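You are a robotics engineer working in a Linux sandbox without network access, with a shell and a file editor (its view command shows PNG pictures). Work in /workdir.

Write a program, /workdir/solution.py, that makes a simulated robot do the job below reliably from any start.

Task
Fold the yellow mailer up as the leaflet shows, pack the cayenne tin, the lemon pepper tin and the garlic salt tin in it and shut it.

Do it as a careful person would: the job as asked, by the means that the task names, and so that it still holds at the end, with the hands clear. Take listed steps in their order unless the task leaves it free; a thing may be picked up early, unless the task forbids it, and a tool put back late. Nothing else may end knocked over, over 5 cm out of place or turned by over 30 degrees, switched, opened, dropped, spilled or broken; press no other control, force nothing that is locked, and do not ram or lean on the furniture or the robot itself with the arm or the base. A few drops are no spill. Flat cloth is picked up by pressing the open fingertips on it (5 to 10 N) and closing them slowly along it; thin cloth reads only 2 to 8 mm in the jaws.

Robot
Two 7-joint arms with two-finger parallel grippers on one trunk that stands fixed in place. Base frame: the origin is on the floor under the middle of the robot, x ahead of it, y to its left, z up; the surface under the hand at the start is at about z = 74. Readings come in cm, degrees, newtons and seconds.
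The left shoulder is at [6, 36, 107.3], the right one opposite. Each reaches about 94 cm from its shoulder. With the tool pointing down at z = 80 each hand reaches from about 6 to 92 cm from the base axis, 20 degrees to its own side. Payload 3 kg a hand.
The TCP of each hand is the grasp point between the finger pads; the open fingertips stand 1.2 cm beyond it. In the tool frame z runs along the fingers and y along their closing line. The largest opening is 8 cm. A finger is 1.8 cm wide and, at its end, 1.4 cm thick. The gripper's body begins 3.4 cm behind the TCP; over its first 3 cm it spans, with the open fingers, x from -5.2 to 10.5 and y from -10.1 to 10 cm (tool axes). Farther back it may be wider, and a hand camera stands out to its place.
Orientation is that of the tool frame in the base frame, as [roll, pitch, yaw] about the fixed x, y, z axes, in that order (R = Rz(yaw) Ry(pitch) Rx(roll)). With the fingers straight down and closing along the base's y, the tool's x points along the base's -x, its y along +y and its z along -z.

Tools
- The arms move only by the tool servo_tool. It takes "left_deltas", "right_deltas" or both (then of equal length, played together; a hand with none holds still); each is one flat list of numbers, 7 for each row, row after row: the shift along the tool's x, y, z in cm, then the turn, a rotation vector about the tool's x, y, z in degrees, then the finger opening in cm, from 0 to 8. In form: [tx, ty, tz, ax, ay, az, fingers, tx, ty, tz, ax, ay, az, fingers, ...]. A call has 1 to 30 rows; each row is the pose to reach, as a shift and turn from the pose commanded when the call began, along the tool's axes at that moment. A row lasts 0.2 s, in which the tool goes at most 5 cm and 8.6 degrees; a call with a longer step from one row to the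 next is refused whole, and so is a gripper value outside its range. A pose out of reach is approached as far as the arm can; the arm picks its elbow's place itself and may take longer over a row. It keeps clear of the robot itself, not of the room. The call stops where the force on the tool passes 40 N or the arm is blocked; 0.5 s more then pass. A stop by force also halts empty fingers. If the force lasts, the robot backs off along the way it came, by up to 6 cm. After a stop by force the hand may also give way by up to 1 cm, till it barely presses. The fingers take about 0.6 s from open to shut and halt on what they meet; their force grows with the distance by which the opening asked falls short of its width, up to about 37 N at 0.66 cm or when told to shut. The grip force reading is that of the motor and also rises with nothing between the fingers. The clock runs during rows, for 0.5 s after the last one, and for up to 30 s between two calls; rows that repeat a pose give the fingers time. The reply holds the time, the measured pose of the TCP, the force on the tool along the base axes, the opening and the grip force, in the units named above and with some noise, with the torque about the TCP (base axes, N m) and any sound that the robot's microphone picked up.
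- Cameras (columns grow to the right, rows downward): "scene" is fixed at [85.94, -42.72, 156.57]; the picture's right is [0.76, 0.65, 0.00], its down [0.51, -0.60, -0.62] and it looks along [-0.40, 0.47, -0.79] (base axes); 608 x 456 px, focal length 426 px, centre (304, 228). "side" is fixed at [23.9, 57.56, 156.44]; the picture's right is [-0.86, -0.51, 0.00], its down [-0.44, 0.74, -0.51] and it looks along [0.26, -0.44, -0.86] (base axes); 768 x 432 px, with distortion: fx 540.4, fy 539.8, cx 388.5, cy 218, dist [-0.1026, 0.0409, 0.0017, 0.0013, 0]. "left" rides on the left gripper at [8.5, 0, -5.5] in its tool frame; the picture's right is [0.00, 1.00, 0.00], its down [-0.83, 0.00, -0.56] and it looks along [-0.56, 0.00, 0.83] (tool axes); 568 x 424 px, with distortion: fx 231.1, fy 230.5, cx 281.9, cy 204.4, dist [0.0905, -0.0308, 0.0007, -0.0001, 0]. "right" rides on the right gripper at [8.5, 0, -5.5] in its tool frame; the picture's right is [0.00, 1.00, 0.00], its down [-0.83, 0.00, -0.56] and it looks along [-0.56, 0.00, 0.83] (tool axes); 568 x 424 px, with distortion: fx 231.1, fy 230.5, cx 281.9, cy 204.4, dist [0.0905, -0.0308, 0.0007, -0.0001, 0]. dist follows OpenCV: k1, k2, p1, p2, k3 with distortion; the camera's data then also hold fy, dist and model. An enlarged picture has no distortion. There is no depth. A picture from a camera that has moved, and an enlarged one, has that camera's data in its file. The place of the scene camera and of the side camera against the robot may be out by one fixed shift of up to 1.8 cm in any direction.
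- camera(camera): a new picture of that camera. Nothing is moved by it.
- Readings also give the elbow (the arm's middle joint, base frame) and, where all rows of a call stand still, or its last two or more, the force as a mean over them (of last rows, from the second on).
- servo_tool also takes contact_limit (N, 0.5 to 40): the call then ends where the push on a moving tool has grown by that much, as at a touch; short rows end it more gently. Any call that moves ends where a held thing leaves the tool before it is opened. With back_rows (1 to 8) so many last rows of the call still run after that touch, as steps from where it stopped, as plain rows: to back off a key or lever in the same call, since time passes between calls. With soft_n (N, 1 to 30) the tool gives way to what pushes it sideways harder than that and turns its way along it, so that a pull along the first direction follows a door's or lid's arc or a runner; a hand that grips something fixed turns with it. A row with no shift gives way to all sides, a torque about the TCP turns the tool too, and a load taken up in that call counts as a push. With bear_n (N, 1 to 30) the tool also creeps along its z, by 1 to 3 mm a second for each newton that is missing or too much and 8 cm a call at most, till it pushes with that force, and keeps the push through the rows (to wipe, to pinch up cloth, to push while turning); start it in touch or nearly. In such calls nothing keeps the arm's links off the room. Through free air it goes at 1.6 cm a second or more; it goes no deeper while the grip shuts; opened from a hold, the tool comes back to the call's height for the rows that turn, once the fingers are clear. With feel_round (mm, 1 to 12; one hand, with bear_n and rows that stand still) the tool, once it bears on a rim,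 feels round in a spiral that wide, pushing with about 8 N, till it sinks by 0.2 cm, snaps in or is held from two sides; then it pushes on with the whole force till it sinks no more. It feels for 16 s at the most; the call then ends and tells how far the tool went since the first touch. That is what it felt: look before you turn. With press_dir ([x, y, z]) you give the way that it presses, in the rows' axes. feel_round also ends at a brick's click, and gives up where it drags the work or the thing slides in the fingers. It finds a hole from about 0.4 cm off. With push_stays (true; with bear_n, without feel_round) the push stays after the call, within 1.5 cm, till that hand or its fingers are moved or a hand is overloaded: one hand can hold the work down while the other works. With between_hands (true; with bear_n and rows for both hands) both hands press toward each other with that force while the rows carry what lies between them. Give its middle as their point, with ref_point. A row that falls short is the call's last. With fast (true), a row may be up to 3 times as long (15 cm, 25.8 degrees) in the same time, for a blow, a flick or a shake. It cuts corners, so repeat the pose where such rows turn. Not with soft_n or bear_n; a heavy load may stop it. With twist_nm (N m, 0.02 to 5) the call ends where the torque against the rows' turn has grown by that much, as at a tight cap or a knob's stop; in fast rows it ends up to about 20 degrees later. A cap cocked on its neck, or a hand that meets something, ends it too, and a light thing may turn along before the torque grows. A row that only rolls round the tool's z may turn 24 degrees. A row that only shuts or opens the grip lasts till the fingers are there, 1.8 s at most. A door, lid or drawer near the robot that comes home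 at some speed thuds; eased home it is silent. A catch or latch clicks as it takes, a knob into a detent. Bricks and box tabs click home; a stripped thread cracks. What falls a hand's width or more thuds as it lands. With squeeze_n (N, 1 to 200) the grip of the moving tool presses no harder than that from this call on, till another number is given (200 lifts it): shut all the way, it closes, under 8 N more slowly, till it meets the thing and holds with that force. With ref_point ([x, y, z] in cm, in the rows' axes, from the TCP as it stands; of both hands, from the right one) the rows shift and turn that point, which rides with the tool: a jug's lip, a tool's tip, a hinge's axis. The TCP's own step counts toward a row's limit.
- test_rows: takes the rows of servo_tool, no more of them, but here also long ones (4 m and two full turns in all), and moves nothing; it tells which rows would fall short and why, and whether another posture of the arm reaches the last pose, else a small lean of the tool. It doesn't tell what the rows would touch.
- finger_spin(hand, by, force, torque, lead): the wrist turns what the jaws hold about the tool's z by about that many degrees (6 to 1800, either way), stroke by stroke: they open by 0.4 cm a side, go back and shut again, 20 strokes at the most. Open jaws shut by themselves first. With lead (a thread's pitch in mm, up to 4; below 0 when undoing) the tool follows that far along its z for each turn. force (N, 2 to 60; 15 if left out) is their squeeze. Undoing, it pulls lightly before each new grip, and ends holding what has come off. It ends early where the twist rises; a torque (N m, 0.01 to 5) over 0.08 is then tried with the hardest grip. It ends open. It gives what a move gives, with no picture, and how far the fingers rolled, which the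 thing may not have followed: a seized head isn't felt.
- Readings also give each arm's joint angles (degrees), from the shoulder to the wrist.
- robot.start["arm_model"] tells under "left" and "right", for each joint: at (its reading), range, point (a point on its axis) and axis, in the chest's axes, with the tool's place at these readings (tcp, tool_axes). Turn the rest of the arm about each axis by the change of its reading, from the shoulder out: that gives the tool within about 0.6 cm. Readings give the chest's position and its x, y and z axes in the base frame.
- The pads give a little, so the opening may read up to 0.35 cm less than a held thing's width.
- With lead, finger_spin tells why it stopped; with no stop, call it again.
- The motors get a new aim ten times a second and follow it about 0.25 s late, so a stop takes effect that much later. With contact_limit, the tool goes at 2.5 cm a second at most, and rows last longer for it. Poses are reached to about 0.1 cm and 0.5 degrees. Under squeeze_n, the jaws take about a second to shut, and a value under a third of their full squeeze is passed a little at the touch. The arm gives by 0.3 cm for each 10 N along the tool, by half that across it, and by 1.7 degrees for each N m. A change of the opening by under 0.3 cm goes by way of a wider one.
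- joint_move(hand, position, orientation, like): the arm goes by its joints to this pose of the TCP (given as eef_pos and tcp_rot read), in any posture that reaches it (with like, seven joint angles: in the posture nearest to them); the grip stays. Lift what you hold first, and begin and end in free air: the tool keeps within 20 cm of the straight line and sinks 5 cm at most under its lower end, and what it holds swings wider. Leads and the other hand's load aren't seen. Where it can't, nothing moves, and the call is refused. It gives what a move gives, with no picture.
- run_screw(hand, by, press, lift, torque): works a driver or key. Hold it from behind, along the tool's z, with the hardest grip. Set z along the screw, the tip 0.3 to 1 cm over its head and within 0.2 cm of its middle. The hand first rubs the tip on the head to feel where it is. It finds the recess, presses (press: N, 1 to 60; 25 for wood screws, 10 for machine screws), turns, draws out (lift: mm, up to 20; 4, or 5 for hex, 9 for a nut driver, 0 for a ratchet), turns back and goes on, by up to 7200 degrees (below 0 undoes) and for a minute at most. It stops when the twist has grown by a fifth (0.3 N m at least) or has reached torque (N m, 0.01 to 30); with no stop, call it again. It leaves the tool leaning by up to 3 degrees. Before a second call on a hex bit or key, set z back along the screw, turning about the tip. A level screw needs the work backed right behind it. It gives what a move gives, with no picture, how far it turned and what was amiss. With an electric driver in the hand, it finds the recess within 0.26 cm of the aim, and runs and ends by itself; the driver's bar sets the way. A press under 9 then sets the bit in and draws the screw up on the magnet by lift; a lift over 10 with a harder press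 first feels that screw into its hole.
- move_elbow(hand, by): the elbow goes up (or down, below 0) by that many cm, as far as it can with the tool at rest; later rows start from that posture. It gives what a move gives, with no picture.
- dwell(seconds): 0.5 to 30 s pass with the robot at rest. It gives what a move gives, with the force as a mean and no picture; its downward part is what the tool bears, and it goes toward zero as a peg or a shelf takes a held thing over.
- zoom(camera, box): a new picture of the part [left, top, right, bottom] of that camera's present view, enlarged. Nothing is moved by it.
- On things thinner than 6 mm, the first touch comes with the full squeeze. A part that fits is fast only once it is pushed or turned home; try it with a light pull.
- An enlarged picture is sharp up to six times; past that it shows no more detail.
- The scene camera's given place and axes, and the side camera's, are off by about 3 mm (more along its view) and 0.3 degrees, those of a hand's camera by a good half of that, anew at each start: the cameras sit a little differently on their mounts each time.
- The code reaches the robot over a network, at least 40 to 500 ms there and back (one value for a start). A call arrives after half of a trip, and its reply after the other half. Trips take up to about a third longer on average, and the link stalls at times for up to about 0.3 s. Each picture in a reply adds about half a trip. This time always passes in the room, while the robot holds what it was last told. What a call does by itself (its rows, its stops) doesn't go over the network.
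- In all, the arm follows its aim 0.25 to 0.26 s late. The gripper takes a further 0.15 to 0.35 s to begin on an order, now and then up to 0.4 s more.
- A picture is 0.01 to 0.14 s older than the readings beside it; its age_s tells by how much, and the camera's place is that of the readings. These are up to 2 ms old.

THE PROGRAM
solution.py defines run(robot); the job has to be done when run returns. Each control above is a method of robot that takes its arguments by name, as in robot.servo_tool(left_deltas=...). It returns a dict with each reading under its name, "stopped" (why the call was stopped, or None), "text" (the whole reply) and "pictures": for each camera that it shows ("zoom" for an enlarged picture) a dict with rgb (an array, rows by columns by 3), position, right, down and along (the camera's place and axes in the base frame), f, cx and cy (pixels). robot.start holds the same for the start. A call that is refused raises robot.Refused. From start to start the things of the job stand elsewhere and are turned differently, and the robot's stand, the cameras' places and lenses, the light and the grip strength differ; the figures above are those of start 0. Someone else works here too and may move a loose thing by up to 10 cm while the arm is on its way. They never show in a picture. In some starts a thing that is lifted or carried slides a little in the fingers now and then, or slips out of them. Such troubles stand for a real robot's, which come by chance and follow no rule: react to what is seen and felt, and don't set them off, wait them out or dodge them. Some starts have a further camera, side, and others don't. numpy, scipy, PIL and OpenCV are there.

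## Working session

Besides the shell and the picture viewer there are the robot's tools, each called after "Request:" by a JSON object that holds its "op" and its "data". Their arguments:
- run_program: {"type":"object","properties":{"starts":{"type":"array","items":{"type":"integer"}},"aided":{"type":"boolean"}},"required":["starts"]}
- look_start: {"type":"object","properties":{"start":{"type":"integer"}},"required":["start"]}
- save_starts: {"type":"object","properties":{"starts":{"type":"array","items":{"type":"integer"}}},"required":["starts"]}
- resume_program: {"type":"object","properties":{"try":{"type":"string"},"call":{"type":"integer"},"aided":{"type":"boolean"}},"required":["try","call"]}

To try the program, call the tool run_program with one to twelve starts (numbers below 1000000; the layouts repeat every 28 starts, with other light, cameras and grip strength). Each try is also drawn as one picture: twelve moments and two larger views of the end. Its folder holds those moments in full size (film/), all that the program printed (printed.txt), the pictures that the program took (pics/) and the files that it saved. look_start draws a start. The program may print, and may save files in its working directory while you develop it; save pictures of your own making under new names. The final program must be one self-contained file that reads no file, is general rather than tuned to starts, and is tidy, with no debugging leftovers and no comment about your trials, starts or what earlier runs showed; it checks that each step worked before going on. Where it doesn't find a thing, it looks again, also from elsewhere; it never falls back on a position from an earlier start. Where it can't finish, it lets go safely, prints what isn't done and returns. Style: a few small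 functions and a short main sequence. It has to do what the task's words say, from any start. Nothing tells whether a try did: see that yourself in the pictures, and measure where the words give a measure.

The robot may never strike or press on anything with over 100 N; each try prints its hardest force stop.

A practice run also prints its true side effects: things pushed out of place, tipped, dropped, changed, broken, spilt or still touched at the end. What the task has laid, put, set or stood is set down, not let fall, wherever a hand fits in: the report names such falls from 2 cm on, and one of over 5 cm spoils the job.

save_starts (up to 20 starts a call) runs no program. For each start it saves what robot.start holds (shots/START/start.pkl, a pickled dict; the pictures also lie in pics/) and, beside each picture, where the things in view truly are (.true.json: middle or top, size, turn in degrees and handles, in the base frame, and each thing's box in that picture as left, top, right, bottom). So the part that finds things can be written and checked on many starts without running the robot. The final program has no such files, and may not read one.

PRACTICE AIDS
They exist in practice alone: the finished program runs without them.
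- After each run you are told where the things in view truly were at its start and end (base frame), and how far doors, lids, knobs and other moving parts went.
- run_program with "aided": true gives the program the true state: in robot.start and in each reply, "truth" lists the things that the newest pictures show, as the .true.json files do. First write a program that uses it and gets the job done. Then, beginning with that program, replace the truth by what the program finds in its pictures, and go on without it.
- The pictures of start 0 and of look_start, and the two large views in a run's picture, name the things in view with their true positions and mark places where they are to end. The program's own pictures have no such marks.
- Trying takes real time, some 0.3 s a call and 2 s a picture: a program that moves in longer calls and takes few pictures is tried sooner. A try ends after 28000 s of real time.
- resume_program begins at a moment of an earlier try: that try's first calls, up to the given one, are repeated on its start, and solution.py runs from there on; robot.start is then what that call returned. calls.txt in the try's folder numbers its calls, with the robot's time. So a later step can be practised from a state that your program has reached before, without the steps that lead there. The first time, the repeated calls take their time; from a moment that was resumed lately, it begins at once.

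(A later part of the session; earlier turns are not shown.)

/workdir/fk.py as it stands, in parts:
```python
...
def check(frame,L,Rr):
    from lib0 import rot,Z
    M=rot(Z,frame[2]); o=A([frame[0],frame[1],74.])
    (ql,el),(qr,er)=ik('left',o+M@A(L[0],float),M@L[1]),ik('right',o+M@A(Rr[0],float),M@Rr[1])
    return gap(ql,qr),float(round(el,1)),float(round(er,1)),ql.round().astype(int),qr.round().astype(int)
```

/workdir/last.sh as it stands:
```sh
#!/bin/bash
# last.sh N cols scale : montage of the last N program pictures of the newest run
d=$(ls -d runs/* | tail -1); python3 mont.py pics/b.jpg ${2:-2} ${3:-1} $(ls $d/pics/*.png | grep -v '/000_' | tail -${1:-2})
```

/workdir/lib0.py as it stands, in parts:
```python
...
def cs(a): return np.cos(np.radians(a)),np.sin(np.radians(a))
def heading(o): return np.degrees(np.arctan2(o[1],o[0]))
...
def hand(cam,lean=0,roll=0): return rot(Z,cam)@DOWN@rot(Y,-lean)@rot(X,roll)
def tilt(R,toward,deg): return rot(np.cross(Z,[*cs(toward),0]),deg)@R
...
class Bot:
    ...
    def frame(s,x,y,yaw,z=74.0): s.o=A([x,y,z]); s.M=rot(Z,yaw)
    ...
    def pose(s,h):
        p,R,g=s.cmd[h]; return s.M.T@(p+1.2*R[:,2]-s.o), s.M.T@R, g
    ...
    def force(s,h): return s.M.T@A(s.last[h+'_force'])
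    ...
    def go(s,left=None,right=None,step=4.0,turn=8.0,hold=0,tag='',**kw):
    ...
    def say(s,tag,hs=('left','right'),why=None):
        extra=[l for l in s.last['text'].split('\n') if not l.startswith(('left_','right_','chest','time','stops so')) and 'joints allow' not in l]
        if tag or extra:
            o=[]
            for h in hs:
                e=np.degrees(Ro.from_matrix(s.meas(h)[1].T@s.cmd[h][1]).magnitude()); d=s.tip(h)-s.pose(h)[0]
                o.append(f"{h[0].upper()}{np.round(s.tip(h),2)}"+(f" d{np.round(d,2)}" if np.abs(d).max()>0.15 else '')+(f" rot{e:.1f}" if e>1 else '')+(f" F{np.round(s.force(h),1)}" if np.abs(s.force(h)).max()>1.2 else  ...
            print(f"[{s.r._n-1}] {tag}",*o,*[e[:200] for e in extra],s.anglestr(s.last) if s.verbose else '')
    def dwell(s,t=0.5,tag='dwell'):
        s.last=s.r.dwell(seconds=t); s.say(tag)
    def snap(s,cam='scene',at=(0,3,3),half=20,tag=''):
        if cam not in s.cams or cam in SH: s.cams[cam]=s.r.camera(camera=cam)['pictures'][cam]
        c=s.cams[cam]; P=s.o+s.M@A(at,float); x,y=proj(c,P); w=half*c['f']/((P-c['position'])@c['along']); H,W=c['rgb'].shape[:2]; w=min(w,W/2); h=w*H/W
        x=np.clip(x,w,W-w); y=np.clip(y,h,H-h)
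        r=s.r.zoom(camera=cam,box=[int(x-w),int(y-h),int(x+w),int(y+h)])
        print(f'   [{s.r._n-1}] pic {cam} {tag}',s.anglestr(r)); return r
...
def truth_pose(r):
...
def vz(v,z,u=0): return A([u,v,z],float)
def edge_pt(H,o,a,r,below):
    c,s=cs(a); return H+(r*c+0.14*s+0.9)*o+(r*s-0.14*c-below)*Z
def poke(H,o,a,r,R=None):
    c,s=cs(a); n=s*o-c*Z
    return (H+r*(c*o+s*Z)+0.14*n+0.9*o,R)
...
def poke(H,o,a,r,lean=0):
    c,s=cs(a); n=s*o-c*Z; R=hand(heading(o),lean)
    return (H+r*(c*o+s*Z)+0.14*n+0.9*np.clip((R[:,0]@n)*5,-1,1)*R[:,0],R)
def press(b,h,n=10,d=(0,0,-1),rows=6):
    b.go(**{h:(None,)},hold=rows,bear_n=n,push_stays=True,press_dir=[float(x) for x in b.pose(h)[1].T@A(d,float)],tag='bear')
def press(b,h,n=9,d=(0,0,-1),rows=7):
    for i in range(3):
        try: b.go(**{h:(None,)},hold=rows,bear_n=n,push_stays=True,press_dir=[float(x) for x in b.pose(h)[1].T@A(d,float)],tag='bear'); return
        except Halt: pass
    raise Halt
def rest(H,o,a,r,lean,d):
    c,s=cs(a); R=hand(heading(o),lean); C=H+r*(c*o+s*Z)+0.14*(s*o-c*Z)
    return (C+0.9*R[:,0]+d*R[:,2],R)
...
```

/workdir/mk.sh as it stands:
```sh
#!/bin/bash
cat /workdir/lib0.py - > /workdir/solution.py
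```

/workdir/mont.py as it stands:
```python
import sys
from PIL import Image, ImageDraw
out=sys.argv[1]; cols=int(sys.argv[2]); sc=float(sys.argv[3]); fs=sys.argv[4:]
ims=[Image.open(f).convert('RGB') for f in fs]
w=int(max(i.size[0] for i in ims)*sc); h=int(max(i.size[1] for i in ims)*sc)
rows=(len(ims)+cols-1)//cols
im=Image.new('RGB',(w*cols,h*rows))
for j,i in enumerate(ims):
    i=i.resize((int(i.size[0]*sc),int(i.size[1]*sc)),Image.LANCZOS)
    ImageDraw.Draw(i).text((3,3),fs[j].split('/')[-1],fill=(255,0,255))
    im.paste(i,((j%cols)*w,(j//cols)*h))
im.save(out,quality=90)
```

Request:
{"op": "run_program", "data": {"starts": [14], "aided": true}}

```text
start 14: the program ran to its end; ended at 53 s after 31 calls; force stops 0; side effects: none; picture: runs/044_start14/film.png
truly, at the start (base frame, cm): yellow mailer middle [52.2, 21.9, 74.1], turned -23.0 degrees; cayenne tin middle [47.2, -18.7, 75.6], turned -105.0 degrees; yellow mailer inside top [52.4, 22.3, 74.3], turned -23.0 degrees; lemon pepper tin middle [55.3, -21.3, 75.6], turned -110.0 degrees; garlic salt tin middle [63.4, -24.0, 75.6], turned -104.0 degrees; yellow mailer back wall middle [55.3, 29.4, 74.1], turned to -0.0 degrees (shut 90.0, open 0.0); yellow mailer right back ear middle [66.1, 24.7, 74.1], turned to 0.0 degrees (shut 90.0, open 0.0); yellow mailer right lid wing middle [68.4, 32.6, 74.1], turned to 0.0 degrees (shut 90.0, open 0.0); yellow mailer lid middle [58.4, 36.7, 74.1], turned to -0.0 degrees (shut 90.0, open 0.0); yellow mailer right outer wall middle [64.0, 17.0, 74.1], turned to -0.0 degrees (shut 90.0, open 0.0); yellow mailer right wall top middle [67.0, 15.7, 74.1], turned to -0.0 degrees (shut 90.0, open 0.0); yellow mailer tuck flap middle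 [61.3, 43.7, 74.1], turned to -0.0 degrees (shut 90.0, open 0.0); yellow mailer right inner wall middle [70.0, 14.5, 74.1], turned to -0.0 degrees (shut 90.0, open 0.0); yellow mailer left back ear middle [44.4, 33.8, 74.1], turned to 0.0 degrees (shut 90.0, open 0.0); yellow mailer left lid wing middle [48.4, 40.9, 74.1], turned to 0.0 degrees (shut 90.0, open 0.0); yellow mailer front wall middle [49.1, 14.5, 74.1], turned to 0.0 degrees (shut 90.0, open 0.0)
truly, at the end (base frame, cm): yellow mailer middle [51.4, 20.3, 74.1], turned -23.0 degrees; cayenne tin middle [47.2, -18.7, 75.6], turned -105.0 degrees; yellow mailer inside top [51.6, 20.7, 74.3], turned -23.0 degrees; lemon pepper tin middle [55.3, -21.3, 75.6], turned -110.0 degrees; garlic salt tin middle [63.4, -24.0, 75.6], turned -104.0 degrees; yellow mailer lid middle [53.1, 24.3, 84.9], turned to 15.9 degrees (shut 90.0, open 0.0); yellow mailer back wall middle [53.4, 25.2, 77.1], turned to 87.2 degrees (shut 90.0, open 0.0); yellow mailer tuck flap middle [52.4, 22.7, 92.3], turned to 0.2 degrees (shut 90.0, open 0.0); yellow mailer left lid wing middle [43.0, 28.5, 84.9], turned to 0.0 degrees (shut 90.0, open 0.0); yellow mailer right lid wing middle [63.1, 20.1, 84.9], turned to 0.0 degrees (shut 90.0, open 0.0); yellow mailer left back ear middle [42.8, 30.1, 76.9], turned to -10.6 degrees (shut 90.0, open 0.0); yellow mailer right back ear middle [64.4, 21.1, 76.9], turned to -10.6 degrees (shut 90.0, open 0.0); yellow mailer front wall middle [48.3, 12.9, 74.2], turned to 0.9 degrees (shut 90.0, open 0.0); yellow mailer left front ear middle [37.5, 17.5, 74.2], turned to 0.3 degrees (shut 90.0, open 0.0); yellow mailer left outer wall middle [39.6, 25.3, 74.1], turned to -0.0 degrees (shut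 90.0, open 0.0); yellow mailer right outer wall middle [63.2, 15.4, 74.2], turned to 0.0 degrees (shut 90.0, open 0.0)
truly, parts that move: yellow mailer back wall turns from 90 (shut) to 0 (open) degrees: -0 at the start, -0 to 147.5 on the way, 87.2 at the end; yellow mailer right back ear turns from 90 (shut) to 0 (open) degrees: 0 at the start, -26.8 to 0 on the way, -10.6 at the end; yellow mailer right lid wing turns from 90 (shut) to 0 (open) degrees: 0 at the start, 0 to 0 on the way, 0 at the end; yellow mailer lid turns from 90 (shut) to 0 (open) degrees: -0 at the start, -0 to 30.9 on the way, 15.9 at the end; yellow mailer right outer wall turns from 90 (shut) to 0 (open) degrees: -0 at the start, -0 to -0 on the way, 0 at the end; yellow mailer right wall top turns from 90 (shut) to 0 (open) degrees: -0 at the start, -0 to -0 on the way, 0 at the end; yellow mailer tuck flap turns from 90 (shut) to 0 (open) degrees: -0 at the start, -0 to 7.4 on the way, 0.2 at the end; yellow mailer right inner wall turns from 90 (shut) to 0 (open) degrees: -0 at the start, -0 to -0 on the way, -0 at the end
[3] bear R[-3.01 -1.43  0.54] F[-0.5 -3.8  9.4] M=52.2,22.0,-22.6
[10] arc L[ 0.04 23.6  10.61] d[0.04 0.2  0.09] F[-0.8  5.8  2.9] M=52.2,21.9,-23.0 bw=7 l=31 tf=7
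[11] under L[-0.05 27.07  0.48] M=52.3,22.0,-22.8 bw=0 l=8 tf=0
[12] rest L[ 0.03 19.19 12.88] F[ 0.4  1.2 -0.8] M=52.2,21.9,-22.8 tilt2 bw=22 fw=2 l=29 tf=2
[13] poke L[ 0.16  3.04 17.2 ] d[0.16 0.01 0.  ] F[-0.2  1.7 -0.6] M=52.2,22.0,-22.7 bw=79 fw=1 l=30 tf=3
[14] slide L[0.09 9.12 6.1 ] F[-0.4  1.5  0.3] M=52.2,22.0,-22.9 bw=61 l=20 tf=1
[15] relax L[ 0.11 15.99  5.48] bw=39 l=16
[16] reloc R[-3.98 -9.75  0.71] d[ 0.02  0.05 -0.39] F[ 0.4 -2.2  6. ] M=52.2,21.8,-22.7 fw=0
[17] bear R[-3.98 -9.74  0.7 ] F[-1.3 -3.3  7.2] M=52.2,21.8,-22.5
[18] poke 95 L[0.01 4.96 6.93] F[-2.3  2.8  1.1] M=52.2,21.8,-22.7 tilt1 bw=92 fw=2 l=18
[19] poke 110 L[-0.02  3.16  6.48] F[0.1 2.  1. ] M=52.2,21.8,-22.8 tilt1 bw=107 fw=1
[20] poke 120 L[-0.04  1.8   6.15] F[-0.8  2.3  1.2] M=52.2,21.8,-22.7 tilt3 bw=118 fw=3
[21] poke 128 L[0.07 0.63 6.  ] d[0.07 0.26 0.1 ] F[-0.   4.8  0. ] M=52.2,21.8,-22.7 tilt5 bw=127 fw=5 l=11 tf=0
   [22] pic scene  bw=128
[23] leave R[ -3.88 -27.95   7.74] M=51.6,20.5,-22.7 bw=119 fw=1 l=16
[24] poke 140 L[ 0.08 -0.59  4.88] F[0.1 0.4 2.4] M=51.5,20.3,-22.7 bw=131
[25] poke 150 L[ 0.12 -1.56  4.3 ] d[0.12 0.13 0.4 ] F[-0.6  2.1  8.1] M=51.4,19.9,-22.8 bw=138 l=17 lbe=-3 rbe=-3
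[26] poke 157 L[ 0.19 -1.97  3.97] d[0.19 0.27 0.86] F[-3.3  2.4 22.8] M=51.4,19.8,-22.7 bw=142 l=19 lbe=-9 rbe=-9
[27] dwell L[ 0.18 -2.25  3.53] d[ 0.18 -0.01  0.42] F[ 1.4 -1.4 10.9] R[ -3.9  -27.96   7.7 ] bw=148 l=17 lbe=-27 rbe=-27
   [28] pic scene  
[29] back L[0.18 8.04 6.46] M=51.4,20.3,-22.5 bw=87 l=16 lbe=-11 rbe=-11
[30] away L[-0.14 16.31 10.15] d[-0.1   0.24  0.12] 
   [31] pic scene
```

```bash
cd /workdir; ./last.sh 3 3 0.85
```

```text
(no output)
```

View /workdir/pics/b.jpg

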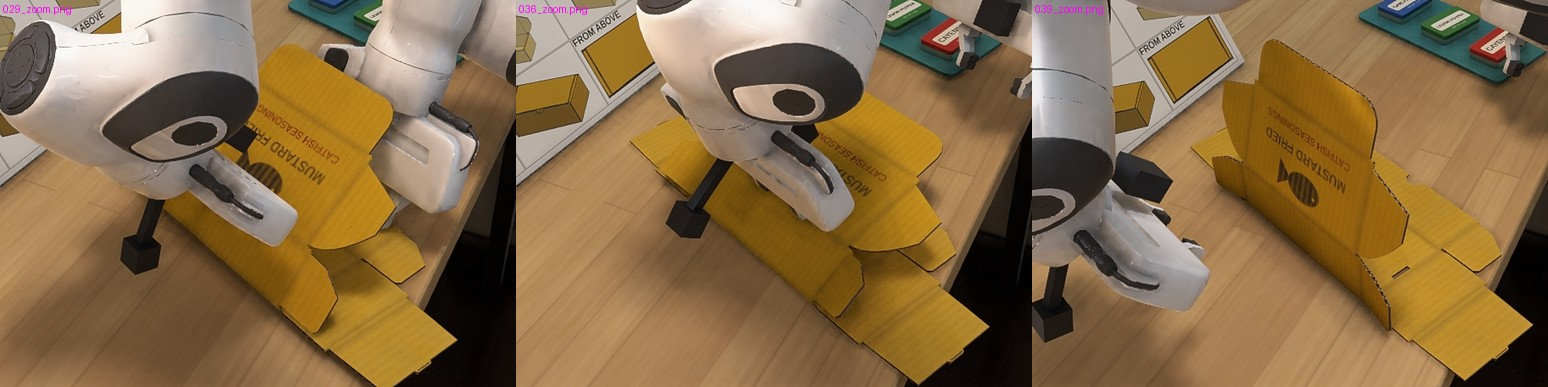

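```bash
cd /workdir; ./mk.sh <<'E'
def span(C,o,rho,g,cam):
    c,s=cs(rho); R=tilt(hand(cam),heading(-o),rho)
    return C+(g/2+1.4)*(c*o+s*Z),R
def job(b,robot):
    b.frame(*truth_pose(robot.start))
    G=lambda w,**k: b.go(left=w,**k)
    b.go(right=((0,-45,20),))
    o=-Y; C=vz(-2.0,0.28,4)
    t,R=span(C,o,-1,8,0)
    G([(t+10*Z,R,8),(t+0.6*Z,R,8)],tag='above')
    press(b,'left',16)
    dz=b.pose('left')[0][2]-t[2]; pd=lambda: [float(x) for x in b.pose('left')[1].T@-Z]
    t,R=span(C+0.1*Y+dz*Z,o,-1,7.65,0)
    G((t,R,0),hold=8,squeeze_n=7,bear_n=16,push_stays=True,press_dir=pd(),tag='shut'); print(b.last['left_finger_force'])
    for rho in (4,8,12,16,20,25):
        g=min(b.last['left_grip_width'],7.7); t0,_=span(C,o,rho-4,g,0); t,R=span(C+0.05*Y,o,rho,g,0)
        G((b.pose('left')[0]+t-t0,R,0),hold=2,turn=2.1,squeeze_n=7,bear_n=16,push_stays=True,press_dir=pd(),tag='rho %d'%rho)
    b.snap('side',(4,-6,2),14); b.snap('scene',(4,-6,2),14)
    G((b.pose('left')[0]+0.3*Z,None,8),hold=4,tag='open')
    G((b.pose('left')[0]+5*Z,),tag='up')
E
```

```text
(no output)
```

Request:
{"op": "run_program", "data": {"starts": [14], "aided": true}}

```text
start 14: the program ran to its end; ended at 20 s after 10 calls; force stops 1, the hardest at 40 N; side effects: fry mailer is still touched; picture: runs/045_start14/film.png
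truly, at the start (base frame, cm): yellow mailer middle [52.2, 21.9, 74.1], turned -23.0 degrees; cayenne tin middle [47.2, -18.7, 75.6], turned -105.0 degrees; yellow mailer inside top [52.4, 22.3, 74.3], turned -23.0 degrees; lemon pepper tin middle [55.3, -21.3, 75.6], turned -110.0 degrees; garlic salt tin middle [63.4, -24.0, 75.6], turned -104.0 degrees; yellow mailer back wall middle [55.3, 29.4, 74.1], turned to -0.0 degrees (shut 90.0, open 0.0); yellow mailer right back ear middle [66.1, 24.7, 74.1], turned to 0.0 degrees (shut 90.0, open 0.0); yellow mailer right lid wing middle [68.4, 32.6, 74.1], turned to 0.0 degrees (shut 90.0, open 0.0); yellow mailer lid middle [58.4, 36.7, 74.1], turned to -0.0 degrees (shut 90.0, open 0.0); yellow mailer right outer wall middle [64.0, 17.0, 74.1], turned to -0.0 degrees (shut 90.0, open 0.0); yellow mailer right wall top middle [67.0, 15.7, 74.1], turned to -0.0 degrees (shut 90.0, open 0.0); yellow mailer tuck flap middle [61.3, 43.7, 74.1], turned to -0.0 degrees (shut 90.0, open 0.0); yellow mailer right inner wall middle [70.0, 14.5, 74.1], turned to -0.0 degrees (shut 90.0, open 0.0); yellow mailer left back ear middle [44.4, 33.8, 74.1], turned to 0.0 degrees (shut 90.0, open 0.0); yellow mailer left lid wing middle [48.4, 40.9, 74.1], turned to 0.0 degrees (shut 90.0, open 0.0); yellow mailer front wall middle [49.1, 14.5, 74.1], turned to 0.0 degrees (shut 90.0, open 0.0)
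truly, at the end (base frame, cm): yellow mailer middle [51.9, 20.6, 74.1], turned -23.0 degrees; cayenne tin middle [47.2, -18.7, 75.6], turned -105.0 degrees; yellow mailer inside top [52.1, 21.0, 74.3], turned -23.0 degrees; lemon pepper tin middle [55.3, -21.3, 75.6], turned -110.0 degrees; garlic salt tin middle [63.4, -24.0, 75.6], turned -104.0 degrees; yellow mailer front wall middle [48.8, 13.2, 74.2], turned to 0.2 degrees (shut 90.0, open 0.0); yellow mailer right front ear middle [59.6, 8.7, 74.2], turned to 0.1 degrees (shut 90.0, open 0.0); yellow mailer right outer wall middle [63.7, 15.6, 74.2], turned to 0.1 degrees (shut 90.0, open 0.0); yellow mailer right wall top middle [66.7, 14.3, 74.2], turned to -0.0 degrees (shut 90.0, open 0.0); yellow mailer back wall middle [55.1, 28.1, 74.1], turned to -0.0 degrees (shut 90.0, open 0.0); yellow mailer right back ear middle [65.8, 23.3, 74.2], turned to 0.0 degrees (shut 90.0, open 0.0); yellow mailer right inner wall middle [69.7, 13.1, 74.2], turned to -0.0 degrees (shut 90.0, open 0.0); yellow mailer left front ear middle [38.0, 17.9, 74.2], turned to 0.0 degrees (shut 90.0, open 0.0); yellow mailer left outer wall middle [40.1, 25.6, 74.2], turned to 0.0 degrees (shut 90.0, open 0.0); yellow mailer left back ear middle [44.2, 32.5, 74.2], turned to 0.1 degrees (shut 90.0, open 0.0); yellow mailer left wall top middle [37.1, 26.9, 74.2], turned to -0.0 degrees (shut 90.0, open 0.0)
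truly, parts that move: yellow mailer back wall turns from 90 (shut) to 0 (open) degrees: -0 at the start, -0 to -0 on the way, -0 at the end; yellow mailer right back ear turns from 90 (shut) to 0 (open) degrees: 0 at the start, 0 to 0 on the way, 0 at the end; yellow mailer right lid wing turns from 90 (shut) to 0 (open) degrees: 0 at the start, 0 to 0 on the way, 0 at the end; yellow mailer lid turns from 90 (shut) to 0 (open) degrees: -0 at the start, -0 to -0 on the way, -0 at the end; yellow mailer right outer wall turns from 90 (shut) to 0 (open) degrees: -0 at the start, -0 to 0.1 on the way, 0.1 at the end; yellow mailer right wall top turns from 90 (shut) to 0 (open) degrees: -0 at the start, -0 to -0 on the way, -0 at the end; yellow mailer tuck flap turns from 90 (shut) to 0 (open) degrees: -0 at the start, -0 to -0 on the way, -0 at the end; yellow mailer right inner wall turns from 90 (shut) to 0 (open) degrees: -0 at the start, -0 to -0 on the way, -0 at the end
[2] above L[ 3.95 -7.61  1.02] M=52.2,21.9,-22.7
[3] bear L[ 3.98 -7.55  0.16] F[-6.3  0.1 16.9] M=52.3,21.9,-22.6
[4] shut L[ 4.14 -7.26  0.22] F[-2.4 -3.3 15.1] g7.29 M=52.4,21.9,-22.5
6.9
[5] rho 4 L[ 4.13 -7.25  0.53] F[-3.4 -3.9 17.8] g7.26 fw=6
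[6] rho 8 L[ 4.2  -6.71  0.77] F[-0.9  4.1 16.1] g5.03 M=52.3,21.6,-22.8 fw=0
[7] rho 12 L[ 4.25 -6.54  0.79] F[-2.5  6.2 15.1] g3.1 M=52.1,21.1,-23.0
[8] rho 16 L[ 4.18 -6.44  0.89] F[-0.3 -0.8  3.2] g1.65 q[ -18   39   35  130  -16   21 -176] stopped in row 4 (left hand): the force on the tool passed its limit at 40 N (the readings are from after the stop); the commanded pose is now the measured one M=51.9,20.6,-23.0
HALT
   [9] pic side  
   [10] pic scene
```

```bash
cd /workdir; cat > c.py <<'E'
from fk import *
from lib0 import *
H=vz(5.15,0.14); HF=vz(-5.15,0.14)
for fr in ((52.2,21.9,-23),(45,22,0),(45,22,-20),(45,22,-45),(45,22,-90),(45,22,-120),(50,22,30)):
  for hl in (10,20):
    L=((-2,9,0.5),hand(90,hl))
    o=[check(fr,L,(edge_pt(H,-Y,a,16.2,0.1)+2*X,hand(-90,l)))[:3] for a,l in ((0,0),(30,0),(55,0),(55,20))]
    print(fr,hl,[(g[0][0],g[1],g[2]) for g in o])
E
python3 c.py
cat >> lib0.py <<'E'
def flift(b,h,H,o,L,amax,u=0,g=4,shrink=0.004,lean=0,n=5,cam=None):
    G=lambda w,**k: b.go(**{h:w},**k)
    e=H+(L+1.1)*o; e[2]=0.03
    G((e,),step=0.25)
    p=b.pose(h)[0]
    for i in range(9):
        p=p-0.07*o; G((p,),hold=1)
        if b.force(h)@o>n: break
    b.say('pre',[h])
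    for a0,a1 in ((0,amax/3),(amax/3,amax*2/3),(amax*2/3,amax)):
        G([(p+edge_pt(H,o,x,L-shrink*x,0.1)-edge_pt(H,o,0,L,0.1),) for x in np.linspace(a0,a1,6)[1:]],tag='arc %d'%a1)
def pinch(H,o,a,r,ha=None,side=1):
    c,s=cs(a); ha=a if ha is None else ha
    return H+r*(c*o+s*Z), tilt(hand(heading(o)+90*side),heading(o),90-ha)
E
./mk.sh <<'E'
def job(b,robot):
    b.frame(*truth_pose(robot.start))
    H=vz(5.15,0.14); o=-Y; HF=vz(-5.15,0.14,4)
    b.go(left=((-2,9,12),hand(90,15),6),right=((2,-12.6,12),hand(-90),8))
    b.go(left=((-2,9,1.0),),right=((2,-12.6,0.8),))
    press(b,'left',10)
    flift(b,'right',H+2*X,o,16.2,57)
    G=lambda w,**k: b.go(right=w,**k)
    b.dwell(2)
    G([(b.pose('right')[0]-3*Y,),(vz(-16,14,4),)],tag='release')
    b.snap('scene',(0,-3,4),22)
E
```

```text
(52.2, 21.9, -23) 10 [(5.8, 0.0, 0.0), (3.4, 0.0, 0.0), (-0.6, 0.0, 0.0), (3.6, 0.0, 0.0)]
(52.2, 21.9, -23) 20 [(7.8, 0.0, 0.0), (5.8, 0.0, 0.0), (1.6, 0.0, 0.0), (5.9, 0.0, 0.0)]
(45, 22, 0) 10 [(6.5, 0.0, 0.0), (3.9, 0.0, 0.0), (-0.0, 0.0, 0.0), (4.1, 0.0, 0.0)]
(45, 22, 0) 20 [(7.2, 0.0, 0.0), (5.2, 0.0, 0.0), (0.7, 0.0, 0.0), (5.3, 0.0, 0.0)]
(45, 22, -20) 10 [(5.0, 0.0, 0.0), (2.9, 0.0, 0.0), (-1.2, 0.0, 0.0), (3.0, 0.0, 0.0)]
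(45, 22, -20) 20 [(7.3, 0.0, 0.0), (5.2, 0.0, 0.0), (0.8, 0.0, 0.0), (5.3, 0.0, 0.0)]
(45, 22, -45) 10 [(3.6, 0.0, 0.0), (1.7, 0.0, 0.0), (-1.8, 0.0, 0.0), (2.0, 0.0, 0.0)]
(45, 22, -45) 20 [(7.2, 0.0, 0.0), (5.2, 0.0, 0.0), (0.7, 0.0, 0.0), (5.3, 0.0, 0.0)]
(45, 22, -90) 10 [(3.3, 0.0, 0.0), (0.4, 0.0, 0.0), (-3.8, 0.0, 0.0), (1.3, 0.0, 0.0)]
(45, 22, -90) 20 [(7.5, 0.0, 0.0), (3.5, 0.0, 0.0), (-1.1, 0.0, 0.0), (5.4, 0.0, 0.0)]
(45, 22, -120) 10 [(6.2, 0.0, 0.0), (1.5, 0.0, 0.0), (-5.0, 0.0, 0.0), (0.8, 0.0, 0.0)]
(45, 22, -120) 20 [(8.4, 0.0, 0.0), (2.5, 0.0, 0.0), (-4.5, 0.0, 0.0), (2.5, 0.0, 0.0)]
(50, 22, 30) 10 [(5.8, 0.0, 0.0), (5.3, 0.0, 0.0), (3.2, 0.0, 0.0), (8.1, 0.0, 0.0)]
(50, 22, 30) 20 [(4.4, 0.0, 0.0), (3.0, 0.0, 0.0), (2.8, 0.0, 0.0), (6.4, 0.0, 0.0)]
```

Request:
{"op": "run_program", "data": {"starts": [14], "aided": true}}

```text
start 14: the program ran to its end; ended at 21 s after 17 calls; force stops 0; side effects: fry mailer back is still touched; picture: runs/046_start14/film.png
truly, at the start (base frame, cm): yellow mailer middle [52.2, 21.9, 74.1], turned -23.0 degrees; cayenne tin middle [47.2, -18.7, 75.6], turned -105.0 degrees; yellow mailer inside top [52.4, 22.3, 74.3], turned -23.0 degrees; lemon pepper tin middle [55.3, -21.3, 75.6], turned -110.0 degrees; garlic salt tin middle [63.4, -24.0, 75.6], turned -104.0 degrees; yellow mailer back wall middle [55.3, 29.4, 74.1], turned to -0.0 degrees (shut 90.0, open 0.0); yellow mailer right back ear middle [66.1, 24.7, 74.1], turned to 0.0 degrees (shut 90.0, open 0.0); yellow mailer right lid wing middle [68.4, 32.6, 74.1], turned to 0.0 degrees (shut 90.0, open 0.0); yellow mailer lid middle [58.4, 36.7, 74.1], turned to -0.0 degrees (shut 90.0, open 0.0); yellow mailer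 right outer wall middle [64.0, 17.0, 74.1], turned to -0.0 degrees (shut 90.0, open 0.0); yellow mailer right wall top middle [67.0, 15.7, 74.1], turned to -0.0 degrees (shut 90.0, open 0.0); yellow mailer tuck flap middle [61.3, 43.7, 74.1], turned to -0.0 degrees (shut 90.0, open 0.0); yellow mailer right inner wall middle [70.0, 14.5, 74.1], turned to -0.0 degrees (shut 90.0, open 0.0); yellow mailer left back ear middle [44.4, 33.8, 74.1], turned to 0.0 degrees (shut 90.0, open 0.0); yellow mailer left lid wing middle [48.4, 40.9, 74.1], turned to 0.0 degrees (shut 90.0, open 0.0); yellow mailer front wall middle [49.1, 14.5, 74.1], turned to 0.0 degrees (shut 90.0, open 0.0)
truly, at the end (base frame, cm): yellow mailer middle [52.3, 22.0, 74.2], turned -23.0 degrees; cayenne tin middle [47.2, -18.7, 75.6], turned -105.0 degrees; yellow mailer inside top [52.5, 22.4, 74.3], turned -23.0 degrees; lemon pepper tin middle [55.3, -21.3, 75.6], turned -110.0 degrees; garlic salt tin middle [63.4, -24.0, 75.6], turned -104.0 degrees; yellow mailer back wall middle [55.5, 29.5, 74.1], turned to 0.0 degrees (shut 90.0, open 0.0); yellow mailer lid middle [58.5, 36.8, 74.2], turned to 0.1 degrees (shut 90.0, open 0.0); yellow mailer left back ear middle [44.6, 33.9, 74.2], turned to 0.1 degrees (shut 90.0, open 0.0); yellow mailer left lid wing middle [48.5, 41.0, 74.2], turned to 0.1 degrees (shut 90.0, open 0.0); yellow mailer right back ear middle [66.2, 24.8, 74.2], turned to 0.1 degrees (shut 90.0, open 0.0); yellow mailer front wall middle [49.2, 14.6, 74.2], turned to 0.8 degrees (shut 90.0, open 0.0); yellow mailer left outer wall middle [40.5, 27.0, 74.2], turned to 0.0 degrees (shut 90.0, open 0.0); yellow mailer tuck flap middle [61.4, 43.8, 74.2], turned to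 -0.0 degrees (shut 90.0, open 0.0); yellow mailer right lid wing middle [68.5, 32.7, 74.2], turned to 0.1 degrees (shut 90.0, open 0.0); yellow mailer left wall top middle [37.5, 28.2, 74.2], turned to -0.0 degrees (shut 90.0, open 0.0); yellow mailer right front ear middle [60.1, 10.1, 74.2], turned to 0.0 degrees (shut 90.0, open 0.0)
truly, parts that move: yellow mailer back wall turns from 90 (shut) to 0 (open) degrees: -0 at the start, -0 to -0 on the way, 0 at the end; yellow mailer right back ear turns from 90 (shut) to 0 (open) degrees: 0 at the start, 0 to 0.1 on the way, 0.1 at the end; yellow mailer right lid wing turns from 90 (shut) to 0 (open) degrees: 0 at the start, 0 to 0.1 on the way, 0.1 at the end; yellow mailer lid turns from 90 (shut) to 0 (open) degrees: -0 at the start, -0 to 0.1 on the way, 0.1 at the end; yellow mailer right outer wall turns from 90 (shut) to 0 (open) degrees: -0 at the start, -0 to -0 on the way, -0 at the end; yellow mailer right wall top turns from 90 (shut) to 0 (open) degrees: -0 at the start, -0 to -0 on the way, -0 at the end; yellow mailer tuck flap turns from 90 (shut) to 0 (open) degrees: -0 at the start, -0 to -0 on the way, -0 at the end; yellow mailer right inner wall turns from 90 (shut) to 0 (open) degrees: -0 at the start, -0 to -0 on the way, -0 at the end
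[3] bear L[-2.01  8.96  0.55] F[-2.8 -2.   8.8] M=52.2,21.9,-22.6
[12] pre R[  2.11 -11.79   0.02] d[ 0.11 -0.2  -0.01] F[ 0.3 -6.6  3.8] M=52.3,22.0,-22.6
[13] arc 19 R[  2.07 -10.7    5.15] M=52.3,22.0,-22.8 fw=1
[14] arc 38 R[ 1.98 -8.12  9.95] M=52.3,22.0,-22.7
[15] arc 57 R[ 2.02 -5.42 12.63] q[ 34  40  18  92 -14  51 -11] right hand out of reach, approached as far as the arm can: row 4 (row 4: the arm would meet the other arm; short by 0.4 cm and 0.0 degrees) 
HALT
   [16] pic side  
   [17] pic scene
```

```bash
cd /workdir; ./mk.sh <<'E'
def job(b,robot):
    b.frame(*truth_pose(robot.start))
    H=vz(-5.15,0.14); o=Y; L=31.45
    b.go(left=((0,27.8,12),hand(90),4),right=((-2,-7.3,12),hand(-90,15),6))
    b.go(left=((0,27.8,0.8),),right=((-2,-7.3,1.0),))
    G=lambda w,**k: b.go(left=w,**k)
    press(b,'right',11)
    G(((0,27.4,0.04),),step=0.25)
    p=b.pose('left')[0]
    for i in range(9):
        p=p-0.07*Y; G((p,),hold=1)
        if b.force('left')[1]>4: break
    b.say('pre'); a0=0
    for a in (12,20,26,32):
        G([(p+edge_pt(H,o,x,L-0.001*x*x-0.006*max(x-24,0)**2,0.1)-edge_pt(H,o,0,L,0.1),) for x in np.linspace(a0,a,4)[1:]],tag='arc %d'%a); a0=a
    b.dwell(2)
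    G([(b.pose('left')[0]+2.5*Y,),(vz(28.5,5),hand(90,20)),(vz(28.5,0.6),),(vz(27.1,0.6),)],step=2,tag='under')
    G([rest(H,o,a,31.6-0.0006*a*a,l,d) for a,l,d in ((5,27,1.4),(7,35,2),(10,42,2.3),(15,48,2.3),(22,50,2.3),(32,50,2.3))],step=1.5,tag='rest')
    for a in (45,60,75,88): G(poke(H,o,a,28,50),step=2,tag='poke %d'%a)
    b.dwell(2); b.snap('scene',(0,0,12),30)
    G([poke(H,o,a,28,50) for a in (75,60,45)],step=2,tag='back')
    G((vz(30,20),),tag='away')
    b.go(right=((-2,-7.3,3),),step=0.5,tag='up'); b.go(right=((-2,-14,12),),tag='up')
    b.snap('scene',(0,0,5),30)
E
```

```text
(no output)
```

Request:
{"op": "run_program", "data": {"starts": [14], "aided": true}}

```text
start 14: the program ran to its end; ended at 43 s after 27 calls; force stops 0; side effects: none; picture: runs/047_start14/film.png
truly, at the start (base frame, cm): yellow mailer middle [52.2, 21.9, 74.1], turned -23.0 degrees; cayenne tin middle [47.2, -18.7, 75.6], turned -105.0 degrees; yellow mailer inside top [52.4, 22.3, 74.3], turned -23.0 degrees; lemon pepper tin middle [55.3, -21.3, 75.6], turned -110.0 degrees; garlic salt tin middle [63.4, -24.0, 75.6], turned -104.0 degrees; yellow mailer back wall middle [55.3, 29.4, 74.1], turned to -0.0 degrees (shut 90.0, open 0.0); yellow mailer right back ear middle [66.1, 24.7, 74.1], turned to 0.0 degrees (shut 90.0, open 0.0); yellow mailer right lid wing middle [68.4, 32.6, 74.1], turned to 0.0 degrees (shut 90.0, open 0.0); yellow mailer lid middle [58.4, 36.7, 74.1], turned to -0.0 degrees (shut 90.0, open 0.0); yellow mailer right outer wall middle [64.0, 17.0, 74.1], turned to -0.0 degrees (shut 90.0, open 0.0); yellow mailer right wall top middle [67.0, 15.7, 74.1], turned to -0.0 degrees (shut 90.0, open 0.0); yellow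 mailer tuck flap middle [61.3, 43.7, 74.1], turned to -0.0 degrees (shut 90.0, open 0.0); yellow mailer right inner wall middle [70.0, 14.5, 74.1], turned to -0.0 degrees (shut 90.0, open 0.0); yellow mailer left back ear middle [44.4, 33.8, 74.1], turned to 0.0 degrees (shut 90.0, open 0.0); yellow mailer left lid wing middle [48.4, 40.9, 74.1], turned to 0.0 degrees (shut 90.0, open 0.0); yellow mailer front wall middle [49.1, 14.5, 74.1], turned to 0.0 degrees (shut 90.0, open 0.0)
truly, at the end (base frame, cm): yellow mailer middle [52.2, 21.9, 74.2], turned -23.0 degrees; cayenne tin middle [47.2, -18.7, 75.6], turned -105.0 degrees; yellow mailer inside top [52.4, 22.3, 74.3], turned -23.0 degrees; lemon pepper tin middle [55.3, -21.3, 75.6], turned -110.0 degrees; yellow mailer front wall middle [49.1, 14.5, 74.2], turned to 0.4 degrees (shut 90.0, open 0.0); yellow mailer left front ear middle [38.3, 19.2, 74.2], turned to 0.0 degrees (shut 90.0, open 0.0); yellow mailer right front ear middle [60.0, 10.1, 74.2], turned to 0.0 degrees (shut 90.0, open 0.0); yellow mailer tuck flap middle [61.4, 43.7, 74.2], turned to 0.8 degrees (shut 90.0, open 0.0); yellow mailer left outer wall middle [40.4, 26.9, 74.2], turned to 0.0 degrees (shut 90.0, open 0.0); yellow mailer left wall top middle [37.4, 28.2, 74.2], turned to -0.0 degrees (shut 90.0, open 0.0); yellow mailer right outer wall middle [64.0, 17.0, 74.2], turned to 0.0 degrees (shut 90.0, open 0.0); yellow mailer lid middle [58.4, 36.7, 74.2], turned to -0.5 degrees (shut 90.0, open 0.0); yellow mailer left inner wall middle [34.4, 29.4, 74.2], turned to -0.0 degrees (shut 90.0, open 0.0); yellow mailer back wall middle [55.4, 29.4, 74.2], turned to -0.4 degrees (shut 90.0, open 0.0); yellow mailer right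 wall top middle [67.1, 15.7, 74.2], turned to -0.0 degrees (shut 90.0, open 0.0); yellow mailer left back ear middle [44.5, 33.8, 74.2], turned to -0.0 degrees (shut 90.0, open 0.0)
truly, parts that move: yellow mailer back wall turns from 90 (shut) to 0 (open) degrees: -0 at the start, -0.4 to 6.5 on the way, -0.4 at the end; yellow mailer right back ear turns from 90 (shut) to 0 (open) degrees: 0 at the start, 0 to 0 on the way, -0 at the end; yellow mailer right lid wing turns from 90 (shut) to 0 (open) degrees: 0 at the start, 0 to 0 on the way, -0 at the end; yellow mailer lid turns from 90 (shut) to 0 (open) degrees: -0 at the start, -0.8 to 6.3 on the way, -0.5 at the end; yellow mailer right outer wall turns from 90 (shut) to 0 (open) degrees: -0 at the start, -0 to 0.1 on the way, 0 at the end; yellow mailer right wall top turns from 90 (shut) to 0 (open) degrees: -0 at the start, -0 to -0 on the way, -0 at the end; yellow mailer tuck flap turns from 90 (shut) to 0 (open) degrees: -0 at the start, -0 to 1.7 on the way, 0.8 at the end; yellow mailer right inner wall turns from 90 (shut) to 0 (open) degrees: -0 at the start, -0 to -0 on the way, -0 at the end
[3] bear R[-1.92 -7.29  0.53] F[-0.4 -3.3 11.4] M=52.2,21.9,-22.6
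[9] pre L[-0.04 27.18  0.11] F[-0.4  4.2  0.3] R[-1.91 -7.28  0.53] F[-0.4 -3.3 11.4] M=52.2,21.9,-22.8
[10] arc 12 L[-0.   26.36  6.53] F[1.  3.  0.2] M=52.2,21.9,-22.8 tilt4 bw=6 fw=4 l=6 tf=2
[11] arc 20 L[-0.02 24.88 10.61] M=52.2,21.9,-22.8 tilt1 bw=0 fw=1 l=-1 tf=1
[12] arc 26 L[-0.07 23.2  13.5 ] 
[13] arc 32 L[-0.1  21.16 15.88] 
[14] dwell L[-0.1  21.16 15.89] F[-1.3  0.3  0.4] R[-1.91 -7.28  0.53] F[-0.  -2.8 10.4] 
[15] under L[ 0.03 27.17  0.53] 
[16] rest L[-0.09 20.02 14.24] fw=0
[17] poke 45 L[ 0.02 15.42 19.14] M=52.2,22.0,-22.8 tilt1
[18] poke 60 L[-0.13  9.57 23.69] 
[19] poke 75 L[-0.13  2.77 26.49] F[ 0.3  1.4 -0.1] 
[20] poke 88 L[ 0.13 -3.38 27.66] d[0.12 0.07 0.21] 
[21] dwell L[ 0.12 -3.4  27.67] d[0.11 0.05 0.22] R[-1.91 -7.26  0.53] F[-0.1 -2.8 10.5] 
   [22] pic scene  
[23] back L[ 0.03 15.2  19.08] 
[24] away L[ 0.15 30.06 19.96] M=52.2,22.0,-22.8
[25] up R[-2.1  -7.41  2.45] M=52.2,21.9,-22.7
[26] up R[ -2.1  -14.08  11.72] d[-0.06 -0.05 -0.16] l=0
   [27] pic scene
```

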